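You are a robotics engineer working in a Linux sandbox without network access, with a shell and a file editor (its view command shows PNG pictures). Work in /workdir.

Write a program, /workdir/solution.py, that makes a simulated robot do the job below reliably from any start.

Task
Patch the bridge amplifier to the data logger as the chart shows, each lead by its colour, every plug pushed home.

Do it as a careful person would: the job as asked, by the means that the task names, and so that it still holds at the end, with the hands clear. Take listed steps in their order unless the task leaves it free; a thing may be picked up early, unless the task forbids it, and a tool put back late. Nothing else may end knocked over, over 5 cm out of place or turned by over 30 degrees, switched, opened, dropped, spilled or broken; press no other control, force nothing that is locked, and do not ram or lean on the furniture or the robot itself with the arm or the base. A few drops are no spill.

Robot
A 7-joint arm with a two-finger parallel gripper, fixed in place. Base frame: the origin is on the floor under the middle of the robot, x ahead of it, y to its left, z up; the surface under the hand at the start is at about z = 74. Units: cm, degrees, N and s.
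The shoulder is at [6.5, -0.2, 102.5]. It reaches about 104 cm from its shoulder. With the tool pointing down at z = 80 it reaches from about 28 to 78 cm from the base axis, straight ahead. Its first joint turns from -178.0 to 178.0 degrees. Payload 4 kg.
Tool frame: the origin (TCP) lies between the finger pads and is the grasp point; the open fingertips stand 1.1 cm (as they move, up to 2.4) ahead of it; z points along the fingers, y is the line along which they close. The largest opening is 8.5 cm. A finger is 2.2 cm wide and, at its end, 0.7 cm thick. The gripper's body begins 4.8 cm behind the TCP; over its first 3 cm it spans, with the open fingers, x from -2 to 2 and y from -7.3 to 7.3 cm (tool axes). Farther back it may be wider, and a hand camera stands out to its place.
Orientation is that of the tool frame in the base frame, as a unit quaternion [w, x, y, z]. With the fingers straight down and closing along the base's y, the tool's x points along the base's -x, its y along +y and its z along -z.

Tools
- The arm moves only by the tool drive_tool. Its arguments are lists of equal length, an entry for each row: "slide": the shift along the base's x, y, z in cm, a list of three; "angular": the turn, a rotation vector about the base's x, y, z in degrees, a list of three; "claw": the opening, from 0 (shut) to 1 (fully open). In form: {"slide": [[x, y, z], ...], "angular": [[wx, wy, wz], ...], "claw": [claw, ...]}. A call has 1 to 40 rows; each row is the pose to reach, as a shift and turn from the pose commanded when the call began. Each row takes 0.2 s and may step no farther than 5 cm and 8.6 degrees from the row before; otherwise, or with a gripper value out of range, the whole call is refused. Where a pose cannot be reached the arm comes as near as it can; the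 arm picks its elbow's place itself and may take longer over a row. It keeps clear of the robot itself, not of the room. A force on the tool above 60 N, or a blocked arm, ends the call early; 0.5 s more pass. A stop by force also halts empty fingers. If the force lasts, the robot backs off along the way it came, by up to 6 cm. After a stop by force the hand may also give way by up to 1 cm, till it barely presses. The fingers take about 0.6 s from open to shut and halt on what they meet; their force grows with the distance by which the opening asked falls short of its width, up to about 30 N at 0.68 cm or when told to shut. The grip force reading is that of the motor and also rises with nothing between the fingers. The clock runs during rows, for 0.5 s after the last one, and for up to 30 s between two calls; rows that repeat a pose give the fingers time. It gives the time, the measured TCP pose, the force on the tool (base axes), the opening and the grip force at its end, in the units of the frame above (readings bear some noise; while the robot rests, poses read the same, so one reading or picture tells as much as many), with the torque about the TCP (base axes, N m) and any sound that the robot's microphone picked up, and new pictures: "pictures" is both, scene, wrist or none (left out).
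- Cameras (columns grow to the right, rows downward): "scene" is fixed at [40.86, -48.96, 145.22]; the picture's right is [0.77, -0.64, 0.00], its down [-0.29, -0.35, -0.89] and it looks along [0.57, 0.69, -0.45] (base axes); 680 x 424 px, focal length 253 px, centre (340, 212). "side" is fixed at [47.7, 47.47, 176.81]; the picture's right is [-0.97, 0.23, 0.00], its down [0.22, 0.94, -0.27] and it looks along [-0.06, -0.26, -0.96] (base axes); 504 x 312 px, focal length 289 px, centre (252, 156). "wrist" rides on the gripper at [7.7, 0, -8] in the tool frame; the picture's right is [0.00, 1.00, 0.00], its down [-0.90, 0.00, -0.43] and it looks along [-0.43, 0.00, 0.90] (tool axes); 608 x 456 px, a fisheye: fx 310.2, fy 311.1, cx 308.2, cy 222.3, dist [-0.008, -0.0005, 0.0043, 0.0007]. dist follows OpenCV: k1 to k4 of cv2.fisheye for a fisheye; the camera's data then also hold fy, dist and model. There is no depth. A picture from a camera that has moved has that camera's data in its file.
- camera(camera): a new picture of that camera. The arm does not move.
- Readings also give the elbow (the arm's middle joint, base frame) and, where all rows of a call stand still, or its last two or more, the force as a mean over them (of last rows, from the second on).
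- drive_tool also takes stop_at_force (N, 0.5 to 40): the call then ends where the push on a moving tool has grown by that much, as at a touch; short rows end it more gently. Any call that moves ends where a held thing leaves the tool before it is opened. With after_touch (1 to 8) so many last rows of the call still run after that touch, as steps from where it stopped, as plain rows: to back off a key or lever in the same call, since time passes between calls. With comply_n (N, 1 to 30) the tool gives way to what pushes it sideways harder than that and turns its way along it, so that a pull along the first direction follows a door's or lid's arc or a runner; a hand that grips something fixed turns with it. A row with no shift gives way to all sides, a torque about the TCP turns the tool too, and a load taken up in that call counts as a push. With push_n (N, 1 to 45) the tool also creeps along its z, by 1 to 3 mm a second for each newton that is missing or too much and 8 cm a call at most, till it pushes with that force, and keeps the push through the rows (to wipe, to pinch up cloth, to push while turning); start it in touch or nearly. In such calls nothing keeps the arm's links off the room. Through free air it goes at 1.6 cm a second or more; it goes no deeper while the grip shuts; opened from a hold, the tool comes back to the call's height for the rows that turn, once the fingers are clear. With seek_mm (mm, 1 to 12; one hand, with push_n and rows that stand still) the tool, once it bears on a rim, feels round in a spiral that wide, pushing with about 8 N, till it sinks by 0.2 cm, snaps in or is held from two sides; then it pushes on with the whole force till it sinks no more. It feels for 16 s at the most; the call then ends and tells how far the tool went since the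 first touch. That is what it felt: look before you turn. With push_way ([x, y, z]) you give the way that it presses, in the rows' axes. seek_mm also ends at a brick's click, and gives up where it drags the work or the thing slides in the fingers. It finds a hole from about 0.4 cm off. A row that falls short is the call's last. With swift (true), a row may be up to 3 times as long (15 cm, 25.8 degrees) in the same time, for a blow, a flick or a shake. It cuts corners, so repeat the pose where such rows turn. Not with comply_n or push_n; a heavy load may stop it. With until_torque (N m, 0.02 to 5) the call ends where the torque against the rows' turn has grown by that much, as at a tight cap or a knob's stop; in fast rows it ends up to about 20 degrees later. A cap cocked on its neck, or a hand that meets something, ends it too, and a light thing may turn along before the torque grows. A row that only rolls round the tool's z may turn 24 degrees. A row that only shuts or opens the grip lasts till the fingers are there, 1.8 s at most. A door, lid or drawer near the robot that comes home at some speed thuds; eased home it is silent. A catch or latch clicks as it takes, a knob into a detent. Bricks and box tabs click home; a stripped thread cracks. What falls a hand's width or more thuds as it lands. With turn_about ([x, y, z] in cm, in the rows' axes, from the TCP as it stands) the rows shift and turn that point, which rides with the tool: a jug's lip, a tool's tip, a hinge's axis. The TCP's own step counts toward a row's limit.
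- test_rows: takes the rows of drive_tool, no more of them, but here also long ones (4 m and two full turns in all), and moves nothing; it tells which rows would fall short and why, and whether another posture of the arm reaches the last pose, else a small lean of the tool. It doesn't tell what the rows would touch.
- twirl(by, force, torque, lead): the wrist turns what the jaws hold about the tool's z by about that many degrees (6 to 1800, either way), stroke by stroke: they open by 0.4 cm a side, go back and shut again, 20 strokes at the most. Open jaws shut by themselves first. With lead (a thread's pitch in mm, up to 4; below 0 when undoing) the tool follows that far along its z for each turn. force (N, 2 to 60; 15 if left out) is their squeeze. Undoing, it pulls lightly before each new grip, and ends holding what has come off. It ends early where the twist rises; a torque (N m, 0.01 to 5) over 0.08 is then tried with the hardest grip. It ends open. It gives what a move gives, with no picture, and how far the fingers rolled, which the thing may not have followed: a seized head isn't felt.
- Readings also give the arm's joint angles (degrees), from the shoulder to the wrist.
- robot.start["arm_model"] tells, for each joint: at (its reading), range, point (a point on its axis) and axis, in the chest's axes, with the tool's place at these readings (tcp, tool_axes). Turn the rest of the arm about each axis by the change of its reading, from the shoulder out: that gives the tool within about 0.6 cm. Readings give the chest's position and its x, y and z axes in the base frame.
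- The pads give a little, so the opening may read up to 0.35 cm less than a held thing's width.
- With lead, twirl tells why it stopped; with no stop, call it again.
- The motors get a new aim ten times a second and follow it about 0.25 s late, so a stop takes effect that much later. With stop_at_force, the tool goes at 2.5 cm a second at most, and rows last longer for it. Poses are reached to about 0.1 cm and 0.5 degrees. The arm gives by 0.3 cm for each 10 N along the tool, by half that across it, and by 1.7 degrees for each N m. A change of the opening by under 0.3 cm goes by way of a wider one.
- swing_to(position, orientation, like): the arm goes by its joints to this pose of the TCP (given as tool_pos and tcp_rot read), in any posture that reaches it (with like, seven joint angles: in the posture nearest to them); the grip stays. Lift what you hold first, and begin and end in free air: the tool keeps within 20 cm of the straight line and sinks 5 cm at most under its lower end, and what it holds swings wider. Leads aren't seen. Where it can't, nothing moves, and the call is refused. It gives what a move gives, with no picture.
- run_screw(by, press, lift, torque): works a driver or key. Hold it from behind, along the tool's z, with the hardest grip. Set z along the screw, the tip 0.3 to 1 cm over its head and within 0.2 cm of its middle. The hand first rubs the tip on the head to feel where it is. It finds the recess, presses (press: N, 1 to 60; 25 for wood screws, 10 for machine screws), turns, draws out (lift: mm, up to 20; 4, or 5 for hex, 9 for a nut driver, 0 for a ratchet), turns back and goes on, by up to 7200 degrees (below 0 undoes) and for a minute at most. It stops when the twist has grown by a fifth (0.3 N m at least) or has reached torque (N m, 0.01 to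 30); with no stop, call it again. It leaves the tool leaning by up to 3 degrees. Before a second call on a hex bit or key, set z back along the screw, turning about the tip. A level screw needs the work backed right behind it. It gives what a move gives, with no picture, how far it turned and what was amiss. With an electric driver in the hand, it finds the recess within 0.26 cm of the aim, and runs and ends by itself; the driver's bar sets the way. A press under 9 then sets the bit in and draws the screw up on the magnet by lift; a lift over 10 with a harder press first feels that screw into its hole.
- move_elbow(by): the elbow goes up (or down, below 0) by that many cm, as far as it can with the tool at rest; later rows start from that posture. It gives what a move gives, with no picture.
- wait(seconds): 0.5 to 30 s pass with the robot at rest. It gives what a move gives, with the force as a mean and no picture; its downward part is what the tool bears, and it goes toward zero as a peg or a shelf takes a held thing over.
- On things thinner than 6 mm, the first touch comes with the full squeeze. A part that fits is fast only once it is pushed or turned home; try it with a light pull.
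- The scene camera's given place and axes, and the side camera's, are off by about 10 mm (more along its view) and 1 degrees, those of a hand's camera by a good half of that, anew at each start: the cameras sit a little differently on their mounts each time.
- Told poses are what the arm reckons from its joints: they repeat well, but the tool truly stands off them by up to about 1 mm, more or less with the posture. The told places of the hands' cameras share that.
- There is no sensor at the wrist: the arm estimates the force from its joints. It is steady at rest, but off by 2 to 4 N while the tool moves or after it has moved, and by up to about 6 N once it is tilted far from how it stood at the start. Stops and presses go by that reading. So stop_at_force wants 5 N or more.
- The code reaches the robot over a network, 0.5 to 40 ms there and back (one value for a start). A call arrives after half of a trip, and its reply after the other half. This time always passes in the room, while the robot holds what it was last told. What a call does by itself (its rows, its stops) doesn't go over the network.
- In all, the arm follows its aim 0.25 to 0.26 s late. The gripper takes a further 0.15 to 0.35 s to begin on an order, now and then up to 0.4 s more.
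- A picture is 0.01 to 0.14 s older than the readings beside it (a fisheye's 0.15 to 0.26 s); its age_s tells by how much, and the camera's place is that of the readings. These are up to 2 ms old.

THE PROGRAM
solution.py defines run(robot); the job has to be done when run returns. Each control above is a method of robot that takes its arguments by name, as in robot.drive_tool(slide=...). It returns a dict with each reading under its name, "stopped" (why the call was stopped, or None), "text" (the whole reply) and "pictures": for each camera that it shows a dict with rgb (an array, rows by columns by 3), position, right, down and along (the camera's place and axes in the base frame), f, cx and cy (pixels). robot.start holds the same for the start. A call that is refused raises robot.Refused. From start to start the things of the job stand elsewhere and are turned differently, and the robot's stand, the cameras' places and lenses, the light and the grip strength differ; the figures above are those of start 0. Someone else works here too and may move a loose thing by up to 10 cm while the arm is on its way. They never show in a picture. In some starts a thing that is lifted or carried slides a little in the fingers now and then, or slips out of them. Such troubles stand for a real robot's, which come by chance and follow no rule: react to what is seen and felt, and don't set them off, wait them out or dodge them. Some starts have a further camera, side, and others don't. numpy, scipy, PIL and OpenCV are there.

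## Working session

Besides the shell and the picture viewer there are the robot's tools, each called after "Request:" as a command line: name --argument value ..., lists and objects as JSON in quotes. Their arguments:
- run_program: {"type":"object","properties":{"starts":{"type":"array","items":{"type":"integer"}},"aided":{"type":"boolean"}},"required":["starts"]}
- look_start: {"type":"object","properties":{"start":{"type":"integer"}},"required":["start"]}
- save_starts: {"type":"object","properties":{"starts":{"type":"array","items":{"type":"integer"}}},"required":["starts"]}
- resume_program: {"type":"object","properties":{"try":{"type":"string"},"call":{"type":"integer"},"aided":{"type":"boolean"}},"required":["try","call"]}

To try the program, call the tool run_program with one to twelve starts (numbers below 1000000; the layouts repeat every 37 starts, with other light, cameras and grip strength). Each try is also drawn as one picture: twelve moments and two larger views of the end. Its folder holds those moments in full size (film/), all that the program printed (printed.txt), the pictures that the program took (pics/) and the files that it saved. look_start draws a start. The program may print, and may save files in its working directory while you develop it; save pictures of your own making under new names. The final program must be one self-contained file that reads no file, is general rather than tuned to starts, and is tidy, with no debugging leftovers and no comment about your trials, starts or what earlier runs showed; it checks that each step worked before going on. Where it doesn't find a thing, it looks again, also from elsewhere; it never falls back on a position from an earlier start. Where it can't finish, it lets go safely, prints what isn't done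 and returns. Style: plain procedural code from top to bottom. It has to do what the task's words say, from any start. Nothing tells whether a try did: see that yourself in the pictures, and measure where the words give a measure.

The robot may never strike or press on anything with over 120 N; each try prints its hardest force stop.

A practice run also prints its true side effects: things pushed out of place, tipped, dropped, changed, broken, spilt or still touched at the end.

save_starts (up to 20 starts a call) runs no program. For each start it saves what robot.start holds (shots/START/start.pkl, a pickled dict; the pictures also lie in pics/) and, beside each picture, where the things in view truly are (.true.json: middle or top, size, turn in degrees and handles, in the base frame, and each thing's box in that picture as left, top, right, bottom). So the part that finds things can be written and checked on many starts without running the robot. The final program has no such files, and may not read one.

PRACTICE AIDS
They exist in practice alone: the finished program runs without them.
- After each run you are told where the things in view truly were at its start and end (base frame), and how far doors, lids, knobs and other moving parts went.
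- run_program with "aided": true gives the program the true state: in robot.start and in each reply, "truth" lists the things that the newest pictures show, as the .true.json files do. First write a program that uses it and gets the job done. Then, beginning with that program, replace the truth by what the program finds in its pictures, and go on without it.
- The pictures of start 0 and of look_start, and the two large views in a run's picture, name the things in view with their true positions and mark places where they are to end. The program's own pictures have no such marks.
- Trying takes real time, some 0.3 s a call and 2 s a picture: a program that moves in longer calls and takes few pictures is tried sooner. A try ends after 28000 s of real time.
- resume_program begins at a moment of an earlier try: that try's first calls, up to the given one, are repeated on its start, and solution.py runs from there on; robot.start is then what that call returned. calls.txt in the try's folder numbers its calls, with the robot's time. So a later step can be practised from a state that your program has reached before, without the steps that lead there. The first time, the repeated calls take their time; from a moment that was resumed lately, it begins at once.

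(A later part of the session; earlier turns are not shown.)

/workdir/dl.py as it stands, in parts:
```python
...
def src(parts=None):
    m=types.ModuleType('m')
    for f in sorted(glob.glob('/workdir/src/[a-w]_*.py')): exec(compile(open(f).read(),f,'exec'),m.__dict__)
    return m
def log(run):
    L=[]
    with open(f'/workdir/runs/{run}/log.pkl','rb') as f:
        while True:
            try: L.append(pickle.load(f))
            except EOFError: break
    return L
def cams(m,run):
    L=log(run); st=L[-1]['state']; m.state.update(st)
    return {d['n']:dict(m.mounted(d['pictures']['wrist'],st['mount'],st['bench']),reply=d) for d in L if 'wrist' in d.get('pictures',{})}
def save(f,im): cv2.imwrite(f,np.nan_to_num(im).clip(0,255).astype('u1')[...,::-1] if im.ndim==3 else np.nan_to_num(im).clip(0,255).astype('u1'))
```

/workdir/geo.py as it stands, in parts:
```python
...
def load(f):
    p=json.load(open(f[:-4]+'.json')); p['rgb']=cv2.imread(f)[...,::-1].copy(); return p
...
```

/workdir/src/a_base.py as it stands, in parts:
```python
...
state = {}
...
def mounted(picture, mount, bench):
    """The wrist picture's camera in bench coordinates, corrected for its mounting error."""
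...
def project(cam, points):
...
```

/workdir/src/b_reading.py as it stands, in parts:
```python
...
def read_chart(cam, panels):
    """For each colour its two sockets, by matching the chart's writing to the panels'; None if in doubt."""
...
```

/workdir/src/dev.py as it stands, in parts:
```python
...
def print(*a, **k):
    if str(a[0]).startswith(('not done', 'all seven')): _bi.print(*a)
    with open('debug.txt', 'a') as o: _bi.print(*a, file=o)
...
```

```bash
cd /workdir; cat src/b_reading.py src/f_job.py
```

```text
# ---------------------------------------------------------------- the chart

# The card behind the logger: a point on it, the way down it, and how far apart its rows are.
CARD, CARD_DOWN, LINE = np.array([22.05, 0.0, 24.0]), -heading(0, 70), 2.4
# The colour of each lead's bar, as a share of the card's white.
BAR_COLOURS = {"red": (0.85, 0.2, 0.2), "orange": (1.0, 0.5, 0.15), "yellow": (0.95, 0.85, 0.25), "green": (0.2, 0.62, 0.33),
               "blue": (0.2, 0.38, 0.8), "white": (1.0, 1.0, 1.0), "black": (0.15, 0.15, 0.15)}


def lettering(cam, middle, down, width, height, ink):
    """The writing in that window, cut to its own size and scaled for comparing; `ink` is 1 if light, -1 if dark."""
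    window = sheet(middle, -Y, np.arange(-width / 2, width / 2, 0.04), down, np.arange(-height / 2, height / 2, 0.04))
    patch = cv2.GaussianBlur(ink * sample(cam, grey(cam), window, 0.0), (0, 0), 1.0)
    patch = (patch - np.percentile(patch, 30)) / (np.percentile(patch, 99) - np.percentile(patch, 30) + 1e-6)
    _, blobs, stats, _ = cv2.connectedComponentsWithStats(np.uint8(patch > 0.45))
    letters = [k for k in np.flatnonzero(stats[:, cv2.CC_STAT_AREA] > 40) if k and k in blobs[len(blobs) // 2]]
    x, y, w, h = cv2.boundingRect(np.uint8(np.isin(blobs, letters) | (not letters)))
    patch = cv2.GaussianBlur(cv2.resize(patch[y:y + h, x:x + w], (48, 24), interpolation=cv2.INTER_AREA), (0, 0), 1.2).ravel()
    return (patch - patch.mean()) / (np.linalg.norm(patch - patch.mean()) + 1e-6)


def read_chart(cam, panels):
    """For each colour its two sockets, by matching the chart's writing to the panels'; None if in doubt."""
    cell, across, down = 0.08, np.arange(-17, 17, 0.08), np.arange(-12, 15, 0.08)
    card = sample(cam, cam["rgb"].astype(np.float32), sheet(CARD, -Y, across, CARD_DOWN, down), 0.0)
    v, u = np.mgrid[-3.6 * LINE:3.6 * LINE:cell, -11:11:cell]
    bars = (np.abs(u) < 9.7) & (np.abs(v) < 3.5 * LINE) & (np.abs((v + LINE / 2) % LINE - LINE / 2) < 0.9)
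    _, _, _, (j, i) = cv2.minMaxLoc(cv2.matchTemplate(card.min(2), np.float32(~bars), cv2.TM_CCOEFF_NORMED))
    lines = [CARD - (across[j] + 11) * Y + (down[i] + (k + 0.6) * LINE) * CARD_DOWN for k in range(7)]

    def tint(line, spots):
        points = sheet(line, Y, np.array(spots), CARD_DOWN, np.arange(-0.4, 0.5, 0.1))
        return np.median(sample(cam, cam["rgb"].astype(np.float32), points, 0.0), (0, 1)) + 1

    tints = np.array([tint(line, [-8, -7, -6, 6, 7, 8]) / tint(line, [-11.5, -11, -10.5, 10.3]) for line in lines])
    matches = [1 - np.linalg.norm(tints[:, None] - list(BAR_COLOURS.values()), axis=2)]
    for row, offset, width, ink in (("amplifier", 13.75, 7.0, -1), ("logger", -12.9, 4.0, 1)):
        written = [lettering(cam, line + offset * Y, CARD_DOWN, width, LINE, -1) for line in lines]
        labels = [lettering(panels, SOCKETS[row, k] + 2.2 * Z, -Z, PITCH, 2.2, ink) for k in range(7)]
        matches.append(np.inner(written, labels))
    picks = [linear_sum_assignment(match, maximize=True)[1] for match in matches]
    state["raw"] = matches, picks, tints, lines  #dev
    if min(match[range(7), pick].mean() for match, pick in zip(matches, picks)) < 0.7:
        return None
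    return {list(BAR_COLOURS)[colour]: (("amplifier", int(a)), ("logger", int(b))) for colour, a, b in zip(*picks)}


# ---------------------------------------------------------------- the job

def study_chart(robot, panels):
    """Read the chart, from further places if need be."""
    for place, lean in (([-2, 0, 38], 40), ([0, 0, 34], 48), ([-2, 6, 36], 45), ([-2, -6, 36], 45)):
        chart = read_chart(look(robot, leg(place, [0, lean, 0], FULL_OPENING)), panels)
        if chart:
            print("chart:", ", ".join(f"{colour} {a[1] + 1} to {b[1] + 1}" for colour, (a, b) in chart.items()))
            return chart
    return None


def balance_white(cams):
    """Take the grey mat as the pictures' white."""
    mat = sheet(0 * Z, X, np.arange(-20, -3, 0.5), Y, np.arange(-25, 25, 0.5))
    white = np.nanmedian([sample(cam, cam["rgb"].astype(np.float32), mat) for cam in cams], (0, 1, 2))
    state["white"] = np.float32(white / white.mean())


def empty_sockets(colour):
    return [socket for socket in state["chart"][colour] if socket not in state["filled"]]


def inspect(robot):
    """Look at the panels from several sides: strike off sockets that have lost their plugs, reseat those that stand out."""
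    state["heard"].discard("pop")
    rise(robot)
    cams = [look(robot, leg([-6, y, 20], [0, 20, 0], FULL_OPENING)) for y in (-12, -4, 4, 12)]
    for socket, colour in list(state["filled"].items()):
        pose, score = max((fit_plug([cam], colour, seat(socket), [0]) for cam in cams), key=lambda fit: fit[1])
        empty = sum(measure_socket(cam, socket, 0.3) is not None for cam in cams)
        print("    socket", socket, colour, empty, round(score, 2), round(pose[0] - seat(socket)[0], 2))  #dev
        if empty and score < 0.7:
            del state["filled"][socket]
        elif score > 0.7 and pose[0] < seat(socket)[0] - 0.6:
            replug(robot, colour, socket)


def survey(robot):
    """Look over the whole mat and note where the loose plugs lie."""
    side = 1 if state["place"][1] > 0 else -1
    cams = state["survey"] = [view(robot, x, y * side, 26) for x, y in ((-18, 14), (-27, 0), (-18, -14))]
    if "white" not in state:
        balance_white(cams)
    state["plugs"] = {colour: loose_plugs(cams, colour) for colour in COLOURS if empty_sockets(colour)}


def search(robot, colour):
    """Look for a lead's missing plugs from further places and at further heights."""
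    found = state["plugs"][colour]
    near = found[0][1] if found else SOCKETS[state["chart"][colour][0]][1]
    for y in sorted((0, 22, -22), key=lambda y: abs(y - near))[:1 if found else 3]:
        cams = [view(robot, x, y + dy, 23) for x, dy in ((-10, 8), (-24, 0), (-10, -8))]
        for level in (RADIUS,) if found else (RADIUS, 4.0, 7.5):
            found = max(found, loose_plugs(cams, colour, level), key=len)
            if len(found) == len(empty_sockets(colour)):
                return found
    state["ghosts"] = [ghost for ghost in state["ghosts"] if ghost[0] != colour]
    return found


def astray(colour):
    """The plugs to move before that lead is begun: others that lie where its loop will stand, and any near the edge."""
    return [(other, pose) for other, poses in state["plugs"].items() for pose in poses
            if state["cleared"][other] < 4 and (pose[0] < EDGE + 7 or other != colour and in_loop(colour, pose))]


def pair_up(colour):
    """A loose lead's plugs in the order of use, and where the second must be laid first, if it must.

    A lead's bend springs shut, so the second plug follows the first into the apron unless it lies well out to its own side.
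    """
    y, plugs = SOCKETS[state["chart"][colour][0]][1], state["plugs"][colour]
    if len(plugs) == 1:
        return plugs[0], plugs[0], [LANE, plugs[0][1] + 8 * np.sign(y - plugs[0][1])]
    left = np.sign(np.cross(heading(plugs[0][3]) + heading(plugs[1][3]), plugs[1][:3] - plugs[0][:3])[2])
    ways = []
    for first, second, side in ((*plugs, left), (*plugs[::-1], -left)):
        out = side * (second[1] - y)
        crowded = under_others(colour, [-7, y + 12 * side])
        short = (15.5 if crowded else 8 if abs(y + 8 * side) > 20 else 12) - out
        ready = short < 0 and apart(first, second) > 3 and abs(first[3]) < 75
        ways.append((short, first, second, None if ready else [LANE, y + side * max(18, out + 5)]))
    return min(ways, key=lambda way: way[0])[1:]


def next_lead(covered):
    """A lead that is half done; else one that lies on top and near the middle, and needs few moves."""
    def cost(colour):
        total = 0.5 * state["setbacks"][colour] + 3 * covered[colour]
        if anchors(colour):
            return total - 6
        if not state["plugs"][colour]:
            return total + 2
        overhang = ("amplifier", state["chart"][colour][1][1]) not in state["filled"]
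        return (total + 0.3 * overhang + 0.6 * len({other for other, _ in astray(colour)})
                + 0.8 * (pair_up(colour)[2] is not None) + 0.05 * min(abs(pose[1]) for pose in state["plugs"][colour]))

    print("    order", {c: (round(cost(c), 1), round(covered[c], 1)) for c in covered})  #dev
    return min(covered, key=cost)


def begin_lead(robot, colour, covered):
    """Make room for a loose lead, spread it, or plug it into the amplifier, whichever is due; whether that worked."""
    for other, pose in sorted(astray(colour), key=lambda stray: covered[stray[0]] - 0.01 * stray[1][0])[:1]:
        state["cleared"][other] += 1
        print("clear", other, pose.round(1))  #dev
        return move_plug(robot, other, pose, wish=drawn_back(pose))
    first, second, wish = pair_up(colour)
    spreading = wish is not None and state["spread"][colour] < 3
    pose, other = (second, first) if spreading else (first, second)
    print("job", colour, "S" if spreading else empty_sockets(colour)[0], [p.round(1) for p in (pose, other)])  #dev
    if len(failed_ways(pose)) >= max(3, len(failed_ways(other)) + 1):
        return move_plug(robot, colour, other, wish=[LANE, other[1] + 7 * np.sign(other[1] - pose[1])])
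    if spreading:
        state["spread"][colour] += 1
        return move_plug(robot, colour, pose, wish=wish)
    return move_plug(robot, colour, pose, empty_sockets(colour)[0])


def finish_lead(robot, colour):
    """Plug in a lead's loose end, or tow it out if it cannot be taken; whether it went in."""
    plugs = state["plugs"][colour]
    print("job", colour, empty_sockets(colour)[0], [p.round(1) for p in plugs])  #dev
    if plugs and len(failed_ways(plugs[0])) < 3:
        return move_plug(robot, colour, plugs[0], empty_sockets(colour)[0])
    replug(robot, colour, anchors(colour)[0], tow=True)
    return False


def patch(robot):
    """Work step by step, each from a fresh look, until a look at the panels finds every plug in place."""
    for _ in range(90):
        if "pop" in state["heard"] or len(state["filled"]) == len(SOCKETS):
            inspect(robot)
        if len(state["filled"]) == len(SOCKETS):
            return
        survey(robot)
        covered = covering(state["survey"], list(state["plugs"]))
        colour = next_lead(covered)
        if len(state["plugs"][colour]) < len(empty_sockets(colour)):
            state["plugs"][colour] = search(robot, colour)
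            print("    note search%d" % len(state["plugs"][colour]))  #dev
        if anchors(colour):
            state["setbacks"][colour] += not finish_lead(robot, colour)
        elif state["plugs"][colour]:
            state["setbacks"][colour] += not begin_lead(robot, colour, covered)
        elif state["setbacks"][colour] > 12:
            return
        else:
            state["setbacks"][colour] += 4


def run(robot):
    state.clear()
    state.update(reply=robot.start, mount=np.zeros(6), opening=FULL_OPENING, filled={}, failed=[], ghosts=[], heard=set())
    state.update({tally: dict.fromkeys(COLOURS, 0) for tally in ("setbacks", "cleared", "spread")})
    state["raw"] = ()  #dev
    set_bench(np.zeros(4))
    panels = find_panels(robot)
    if panels is None:
        print("not done: the amplifier and the logger were not found")
        return
    state["chart"] = study_chart(robot, panels)
    if state["chart"] is None:
        print("not done: the chart could not be read")
        return
    patch(robot)
    rise(robot)
    settle(robot, leg([-12, 0, 26], [0, 10, 0], FULL_OPENING))
    missing = [f"{colour} in {row} socket {k + 1}" for colour in COLOURS for row, k in empty_sockets(colour)]
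    print("not done: " + ", ".join(missing) if missing else "all seven leads are patched")
```

```bash
cd /workdir; ls runs | tail -15; ls runs/014_start33 | head; ls runs/014_start33/pics | head -20; cat pv.py; cat dl.py; cat src/dev.py; grep -h "chart:" runs/*/printed.txt | sort | uniq -c
```

```text
012_start9
013_start21
013_start22
013_start40
013_start56
014_start23
014_start24
014_start26
014_start30
014_start33
014_start38
014_start41
014_start43
014_start49
014_start65
calls.txt
debug.txt
film
film.png
log.pkl
pics
printed.txt
solution.py
state.pkl
000_scene.json
000_scene.png
000_side.json
000_side.png
000_wrist.json
000_wrist.png
005_wrist.json
005_wrist.png
006_wrist.json
006_wrist.png
007_wrist.json
007_wrist.png
009_wrist.json
009_wrist.png
010_wrist.json
010_wrist.png
012_wrist.json
012_wrist.png
013_wrist.json
013_wrist.png
from dl import *
# pv.py RUN n,n,.. : middle crops of wrist pictures, upside down
L={d['n']:d for d in log(sys.argv[1]) if 'wrist' in d.get('pictures',{})}; out=[]
for n in sys.argv[2].split(','):
    k=min(k for k in L if k>=int(n)); im=L[k]['pictures']['wrist']['rgb']; g=110/np.median(im[:200])
    im=cv2.resize((im[60:360,158:458][::-1,::-1]*g).clip(0,255).astype('u1'),None,fx=1.6,fy=1.6); cv2.putText(im,str(k),(4,18),0,.6,(255,255,0)); out.append(im)
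n=min(3,len(out))
while len(out)%n: out.append(out[0]*0)
save('v/a.png',np.vstack([np.hstack(out[i:i+n]) for i in range(0,len(out),n)]))
import os,sys,pickle,glob,numpy as np,cv2,importlib.util,types
np.set_printoptions(suppress=True,precision=2,linewidth=160)
def src(parts=None):
    m=types.ModuleType('m')
    for f in sorted(glob.glob('/workdir/src/[a-w]_*.py')): exec(compile(open(f).read(),f,'exec'),m.__dict__)
    return m
def log(run):
    L=[]
    with open(f'/workdir/runs/{run}/log.pkl','rb') as f:
        while True:
            try: L.append(pickle.load(f))
            except EOFError: break
    return L
def cams(m,run):
    L=log(run); st=L[-1]['state']; m.state.update(st)
    return {d['n']:dict(m.mounted(d['pictures']['wrist'],st['mount'],st['bench']),reply=d) for d in L if 'wrist' in d.get('pictures',{})}
def save(f,im): cv2.imwrite(f,np.nan_to_num(im).clip(0,255).astype('u1')[...,::-1] if im.ndim==3 else np.nan_to_num(im).clip(0,255).astype('u1'))


import pickle as _pk, time as _tm
import builtins as _bi
np.set_printoptions(suppress=True, legacy='1.25', linewidth=200)
def print(*a, **k):
    if str(a[0]).startswith(('not done', 'all seven')): _bi.print(*a)
    with open('debug.txt', 'a') as o: _bi.print(*a, file=o)
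def _short(r):
    p, t = tool_pose(r); F = bench_axes(state['bench']).inv().apply(r.get('mean force', r['wrist_force']))
    e = t * [1, -1, 1]
    extra = [s[:60] for s in r['text'].split('\n') if s.split(':')[0] not in ('time_s','tool_pos','tcp_rot','wrist_force','wrist_torque','grip_width','finger_force','joint angles','elbow','chest position','chest axes','mean force',"joints allow a turn about the tool's z of")]
    return 't %.1f pos %.2f %.2f %.2f ang %.1f %.1f %.1f F %.1f %.1f %.1f w %.2f g %.0f q %s %s' % (r['time_s'], *p, e[0], -e[1], e[2], *F, r['grip_width'], r['finger_force'], ' '.join('%.0f' % q for q in r['joint angles']), extra or '')
class _Spy:
    def __init__(s, robot): s.r = robot; s.start = robot.start; s.Refused = robot.Refused; s.n = 0
    def __getattr__(s, name):
        f = getattr(s.r, name)
        def g(**kw):
            t = _tm.time(); r = f(**kw); s.n += 1
            if 'tool_pos' in r:
                print('  #%d %s %s%.1fs' % (s.n, name[:5], 'P ' if r.get('pictures') else '', _tm.time() - t), _short(r), flush=True)
                d = {k: v for k, v in r.items()}
                d['n'] = s.n; d['state'] = {k: v for k, v in state.items() if k not in ('reply', 'raw', 'survey')}; d['state']['filled'] = dict(state['filled']); d['state']['heard'] = set(); d['kw'] = kw
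                with open('log.pkl', 'ab') as o: _pk.dump(d, o)
            return r
        return g
_run = run
def run(robot):
    try: _run(_Spy(robot))
    finally: _pk.dump({k: v for k, v in state.items() if k not in ('reply', 'survey')}, open('state.pkl', 'wb'))
```

```bash
cd /workdir; cat src/a_base.py src/b_panel.py
```

```text
"""Patch the bridge amplifier to the data logger as the chart shows.

Lengths are in cm and angles in degrees. "Bench" coordinates have their origin on the bench top
under the amplifier's middle socket: x into the panels, y to the left, z up.
"""
import cv2
import numpy as np
from scipy.optimize import least_squares, linear_sum_assignment
from scipy.spatial.transform import Rotation

# The two panels: socket pitch, and each row's set-back and height over the bench.
BENCH_Z = 74.0
PITCH = 4.59
ROWS = {"amplifier": (0.0, 3.4), "logger": (5.51, 10.21)}
SOCKETS = {(row, k): np.array([back, (3 - k) * PITCH, up])
           for row, (back, up) in ROWS.items() for k in range(7)}

# Half the instruments' width, and how far their tops stand over their sockets.
HALF_WIDTH, TOP = 17.0, 3.4
# The bench's front edge.
EDGE = -30.0

X, Y, Z = np.eye(3)

# The arm: its shoulder (base frame), the wrist's distance behind the TCP, and the fingertips' ahead of it.
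SHOULDER, WRIST, FINGERTIP = np.array([6.0, 0.0, 102.5]), 31.0, 2.4
FULL_OPENING = 8.5

# What the program has learnt of this start, and what the arm was last told.
state = {}


# ---------------------------------------------------------------- geometry

def heading(yaw, rise=0.0):
    yaw, rise = np.radians(yaw), np.radians(rise)
    return np.array([np.cos(yaw) * np.cos(rise), np.sin(yaw) * np.cos(rise), np.sin(rise)])


def wrap(angle):
    return (angle + 180.0) % 360.0 - 180.0


def hand(yaw, lean=0.0, roll=0.0):
    """Fingers down and leaning towards `yaw`, the camera behind them."""
    return (Rotation.from_euler("ZYX", [yaw, -lean, roll], degrees=True)
            * Rotation.from_euler("y", 180, degrees=True))


def lifted(place, height):
    return np.array([place[0], place[1], height])


def apart(a, b):
    return np.hypot(a[0] - b[0], a[1] - b[1])


def bench_axes(bench):
    return Rotation.from_euler("z", bench[3], degrees=True)


def mounted(picture, mount, bench):
    """The wrist picture's camera in bench coordinates, corrected for its mounting error."""
    u, _, v = np.linalg.svd(np.array([picture[k] for k in ("right", "down", "along")], float))
    axes = u @ v
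    place = np.asarray(picture["position"]) + mount[:3] @ axes
    axes = Rotation.from_rotvec(mount[3:], degrees=True).as_matrix() @ axes
    turn = bench_axes(bench).as_matrix()
    return dict(picture, place=(place - bench[:3]) @ turn, axes=axes @ turn)


def camera_of(reply):
    return mounted(reply["pictures"]["wrist"], state["mount"], state["bench"])


def project(cam, points):
    c = (points - cam["place"]) @ cam["axes"].T
    r = np.hypot(c[..., 0], c[..., 1]) + 1e-9
    t = np.arctan2(r, c[..., 2])
    scale = t * np.polyval([*cam["dist"][::-1], 1.0], t * t) / r
    return np.stack([cam["cx"] + cam["f"] * scale * c[..., 0],
                     cam["cy"] + cam["fy"] * scale * c[..., 1]], -1)


def sample(cam, image, points, outside=np.nan):
    """The image's values at a two-dimensional array of points in space."""
    uv = project(cam, points).astype(np.float32)
    return cv2.remap(image, uv[..., 0], uv[..., 1], cv2.INTER_LINEAR, borderValue=(outside,) * 4)


def sheet(origin, across, columns, down, rows):
    return origin + columns[None, :, None] * across + rows[:, None, None] * down


def grey(cam):
    return cam["rgb"].astype(np.float32).mean(2)


# ---------------------------------------------------------------- motion

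def tool_pose(reply):
    """The tool's place and its yaw, lean and roll; the yaw is counted on from the last one told."""
    back, told = bench_axes(state["bench"]).inv(), state["angles"][0]
    turn = back * Rotation.from_quat(np.roll(reply["tcp_rot"], -1)) * hand(0).inv()
    yaw, dip, roll = turn.as_euler("ZYX", degrees=True)
    return back.apply(reply["tool_pos"] - state["bench"][:3]), np.array([told + wrap(yaw - told), -dip, roll])


def set_bench(bench):
    """Change the bench frame while the arm rests."""
    state.update(bench=np.array(bench, float), angles=np.zeros(3))
    state["place"], state["angles"] = tool_pose(state["reply"])


def lean_for(*poses):
    """The least lean at which the arm reaches all of these (place, yaw), or else comes nearest."""
    shoulder = bench_axes(state["bench"]).inv().apply(SHOULDER - state["bench"][:3])

    def strain(lean):
        spans = [np.linalg.norm(place - WRIST * hand(yaw, lean).apply(Z) - shoulder) for place, yaw in poses]
        return max(0, 29 - min(spans), max(spans) - 69) + 0.01 * abs(lean)

    return min(range(-12, 25, 2), key=strain)


def leg(place=None, angles=None, opening=None, step=4.0, stay=0):
    """A straight piece of a move: where to, cm a row, and rows of rest at its end."""
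    return place, angles, opening, step, stay


def drive(robot, *legs, pictures="none", **options):
    """Run the legs in as few calls as they fit in; a stop ends the move."""
    place, angles, opening = state["place"], state["angles"], state["opening"]
    rows = []
    for to, to_angles, to_opening, step, stay in legs:
        shift = np.zeros(3) if to is None else to - place
        spin = np.zeros(3) if to_angles is None else to_angles - angles
        opening = opening if to_opening is None else to_opening
        count = int(np.ceil(max(np.linalg.norm(shift) / step, np.linalg.norm(spin) / 7.0, 1.0)))
        for share in [*np.arange(1, count + 1) / count, *[1.0] * stay]:
            rows.append((place + share * shift, angles + share * spin, opening))
        place, angles, _ = rows[-1]
    out = bench_axes(state["bench"])
    while True:
        count = 0
        while count < min(40, len(rows)) and np.linalg.norm(rows[count][1] - state["angles"]) < 150:
            count += 1
        part, rows = rows[:count], rows[count:]
        undo = hand(*state["angles"]).inv()
        reply = robot.drive_tool(
            slide=[out.apply(p - state["place"]).tolist() for p, _, _ in part],
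            angular=[out.apply((hand(*a) * undo).as_rotvec(degrees=True)).tolist() for _, a, _ in part],
            claw=[float(o / FULL_OPENING) for _, _, o in part], pictures="none" if rows else pictures, **options)
        state["place"], state["angles"], state["opening"] = part[-1]
        state["reply"] = reply
        state["heard"] |= {sound for sound in ("snap", "pop") if sound in str(reply.get("heard"))}
        if "out of reach" in reply["text"]:
            reply["stopped"] = reply["stopped"] or "out of reach"
        if reply["stopped"]:
            state["place"], state["angles"] = tool_pose(reply)
        if reply["stopped"] or not rows:
            return reply


def settle(robot, *legs, **options):
    """Move, let the arm come to rest in free air, and count on from where it truly is."""
    reply = drive(robot, *legs, leg(stay=2), **options)
    state["place"], state["angles"] = tool_pose(reply)
    return reply


def look(robot, *legs):
    """Move and take a wrist picture at rest."""
    reply = settle(robot, *legs, pictures="wrist")
    if "wrist" not in reply["pictures"] or reply["stopped"]:
        reply = settle(robot, pictures="wrist")
    return camera_of(reply)


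def swing(robot, joints, halvings=3):
    """Go to these joint angles, in shorter swings where a long one is refused."""
    model = robot.start["arm_model"]
    place, turn = np.array(model["tcp"]), Rotation.from_matrix(np.transpose(model["tool_axes"]))
    for j in reversed(range(7)):
        about = Rotation.from_rotvec(np.multiply(model["axis"][j], joints[j] - model["at"][j]), degrees=True)
        place, turn = model["point"][j] + about.apply(place - model["point"][j]), about * turn
    chest = Rotation.from_matrix(np.transpose(robot.start["chest axes"]))
    try:
        state["reply"] = robot.swing_to(
            position=(robot.start["chest position"] + chest.apply(place)).tolist(),
            orientation=np.roll((chest * turn).as_quat(), 1).tolist(), like=[float(q) for q in joints])
        state["place"], state["angles"] = tool_pose(state["reply"])
    except robot.Refused:
        if halvings:
            swing(robot, (np.array(state["reply"]["joint angles"]) + joints) / 2, halvings - 1)
            swing(robot, joints, halvings - 1)


def face(robot, bearing):
    """Look out along that bearing with the wrist turned over, which puts its last joint in mid-range."""
    joints = state["reply"]["joint angles"]
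    if joints[5] > 0:
        swing(robot, np.array([bearing - 40, 4, -50, 125, -70, -8, (joints[6] - 45) / 2]))
    swing(robot, np.array([bearing - 83, 32, -118, 110, -137, -68, -45]))


# ---------------------------------------------------------------- the panels

def search_panels(picture):
    """Rough bench frame from the regular pattern of sockets and labels, and its score (up to 1)."""
    cam = mounted(picture, np.zeros(6), np.array([0, 0, BENCH_Z, 0]))
    light = np.log(cv2.GaussianBlur(grey(cam), (0, 0), 1.3) + 8)
    cell, margin = 0.5, 44
    xs, ys = np.arange(-40, 115, cell), np.arange(-115, 115, cell)
    bands = [(back, sign, sample(cam, light, sheet((up + above) * Z, Y, ys, X, xs)))
             for (back, up), sign in zip(ROWS.values(), (-1, 1)) for above in (0.0, 2.2)]
    best = (0.0, None)
    for yaw in range(-120, 121, 3):
        ahead, left = heading(yaw)[:2] / cell, heading(yaw + 90)[:2] / cell
        total = 0
        for back, sign, band in bands:
            beside = [cv2.warpAffine(band, np.float32([[1, 0, d[1]], [0, 1, d[0]]]), band.shape[::-1],
                                     borderValue=np.nan) for d in (left * PITCH / 2, -left * PITCH / 2)]
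            mark = np.minimum(sign * (band - beside[0]), sign * (band - beside[1]))
            mark = np.nan_to_num(np.clip(mark / 0.15, -0.7, 1))
            for k in range(-3, 4):
                i, j = np.round(back * ahead + k * PITCH * left).astype(int)
                total = total + mark[margin + i:len(xs) - margin + i, margin + j:len(ys) - margin + j] / 28
        i, j = np.unravel_index(total.argmax(), total.shape)
        if total[i, j] > best[0]:
            best = (total[i, j], np.array([xs[i + margin], ys[j + margin], BENCH_Z, yaw]))
    return best


def measure_socket(cam, socket, reach):
    """The pixel of an empty socket's middle, if it shows within `reach` of where it should."""
    cell, half = 0.05, 22
    radius = np.hypot(*np.mgrid[-half:half + 1, -half:half + 1]) * cell
    ring, panel = (0.3, 0.5) if socket[0] == "amplifier" else (0.4, 0.1)
    pattern = np.where(radius < 0.3, 0.05, np.where(radius < 0.95, ring, panel))
    pattern = cv2.GaussianBlur(pattern.astype(np.float32), (0, 0), 1.2)
    span = np.arange(-half - int(reach / cell), half + int(reach / cell) + 1) * cell
    patch = sample(cam, grey(cam), sheet(SOCKETS[socket], Y, span, Z, span), 0.0)
    fit = cv2.matchTemplate(patch, pattern, cv2.TM_CCOEFF_NORMED)
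    i, j = np.unravel_index(fit.argmax(), fit.shape)
    if fit[i, j] < 0.75 or min(i, j) == 0 or max(i, j) == len(fit) - 1:
        return None
    dy, dz = [0.5 * (a - c) / (a - 2 * b + c) for a, b, c in (fit[i, j - 1:j + 2], fit[i - 1:i + 2, j])]
    return project(cam, SOCKETS[socket] + (span[j + half] + dy * cell) * Y + (span[i + half] + dz * cell) * Z)


def fit_panels(pictures, reach):
    """Fit the bench frame and the camera's mounting to the sockets seen; their number and error."""
    seen = []
    for picture in pictures:
        cam = mounted(picture, state["mount"], state["bench"])
        found = [(SOCKETS[s], measure_socket(cam, s, reach)) for s in SOCKETS]
        found = [pair for pair in found if pair[1] is not None]
        if found:
            seen.append((picture, *map(np.array, zip(*found))))
    count = sum(len(points) for _, points, _ in seen)
    if count < 6:
        return count, np.inf

    def misfit(v):
        errors = [(project(mounted(picture, v[:6], v[6:]), points) - pixels).ravel()
                  for picture, points, pixels in seen]
        return np.concatenate([*errors, 0.5 * v[:6], [v[8] - BENCH_Z]])

    fit = least_squares(misfit, np.r_[state["mount"], state["bench"]], loss="soft_l1", f_scale=0.5)
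    state["mount"] = fit.x[:6]
    set_bench(fit.x[6:])
    return count, np.median(np.abs(fit.fun))


def find_panels(robot):
    """Find the instruments and calibrate the wrist camera on them; the picture that shows the chart."""
    score, guess = search_panels(robot.start["pictures"]["wrist"])
    bearings = [np.degrees(np.arctan2(guess[1], guess[0] - 6))] if score > 0.6 else []
    for bearing in bearings + [25, -30, 75, -75]:
        set_bench(np.zeros(4))
        state["mount"] = np.zeros(6)
        face(robot, bearing)
        score, guess = search_panels(look(robot, leg(opening=3.0)))
        if score < 0.6:
            continue
        set_bench(guess)
        pictures = [look(robot, leg([-7, 0, 27], [0, 42, 0]))]
        score, guess = search_panels(pictures[0])
        if score < 0.6:
            continue
        set_bench(guess)
        if fit_panels(pictures, 1.8)[0] < 8 or fit_panels(pictures, 0.8)[0] < 13:
            continue
        for place, angles in (([-4, 6, 18], [-40, 15, 0]), ([-4, 0, 20], [0, 20, 20]),
                              ([-4, -6, 18], [40, 15, 0]), ([-4, 0, 14], [0, 5, 0])):
            pictures.append(look(robot, leg(place, angles)))
            fit_panels(pictures, 1.2)
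        count, error = fit_panels(pictures, 0.4)
        print(f"panels: {count} sightings of sockets, error {error:.2f} px")
        if count >= 40 and error < 0.5:
            return mounted(pictures[0], state["mount"], state["bench"])
    return None
```

```bash
cd /workdir; grep -h "chart:" runs/*/debug.txt | sort | uniq -c; cat > t41.py <<'E'
from dl import *
m=src(); C=cams(m,'014_start33'); print(sorted(C)[:8])
st=pickle.load(open('runs/014_start33/state.pkl','rb'))
for M in st['raw'][0]: print(M)
print(st['raw'][1])
ks=sorted(C)
pan=C[ks[1]]; ch=C[9]
save('v/a.png',np.hstack([cv2.resize(c['rgb'][::-1,::-1],None,fx=1.4,fy=1.4) for c in (pan,ch)]))
E
python t41.py
```

```text
     25 chart: red 1 to 3, green 2 to 1, blue 3 to 5, yellow 4 to 2, white 5 to 7, orange 6 to 4, black 7 to 6
      1 chart: red 2 to 3, green 1 to 1, blue 3 to 5, yellow 4 to 2, white 5 to 7, orange 6 to 4, black 7 to 6
[3, 4, 5, 6, 7, 8, 9, 10]
1.5
-12.7
0.61
```

View /workdir/v/a.png

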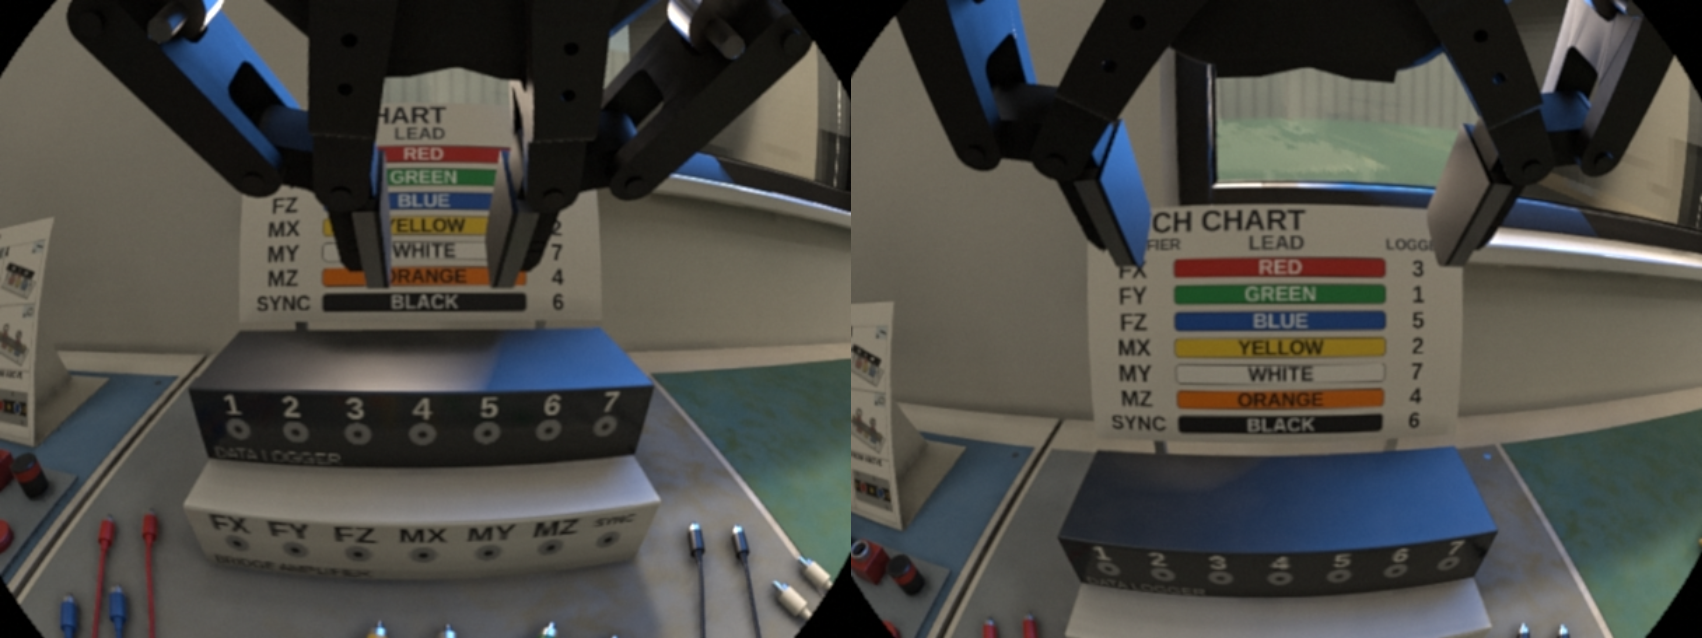

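```bash
cd /workdir; cat > t42.py <<'E'
from dl import *
m=src(); out={}
for r in sorted(glob.glob('runs/*/log.pkl')):
    run=r.split('/')[1]; L=[]
    with open(r,'rb') as f:
        for i in range(12):
            try: L.append(pickle.load(f))
            except EOFError: break
    P=[d for d in L if 'wrist' in d.get('pictures',{})]
    if len(P)<8: continue
    st=P[7]['state']
    if 'mount' not in st: continue
    m.state.update(st)
    cs=[m.mounted(d['pictures']['wrist'],st['mount'],st['bench']) for d in P[:8]]
    ch=m.read_chart(cs[6],cs[1]); M,picks=m.state['raw'][:2]
    out[run]=(cs[6],cs[1])
    def margin(M,p):
        return min(M[i,p[i]]+M[j,p[j]]-M[i,p[j]]-M[j,p[i]] for i in range(7) for j in range(i))
    print(run,ch is not None,' | '.join('%.2f %.2f'%(a[range(7),p].min(),margin(a,p)) for a,p in zip(M,picks)), m.project(cs[6],np.array([m.state['raw'][3][0]+15*m.Y])).round())
pickle.dump(out,open('ch2.pkl','wb'))
E
python t42.py
```

```text
Traceback (most recent call last):
  File "/workdir/t42.py", line 9, in <module>
    P=[d for d in L if 'wrist' in d.get('pictures',{})]
                                  ^^^^^
AttributeError: 'list' object has no attribute 'get'
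```

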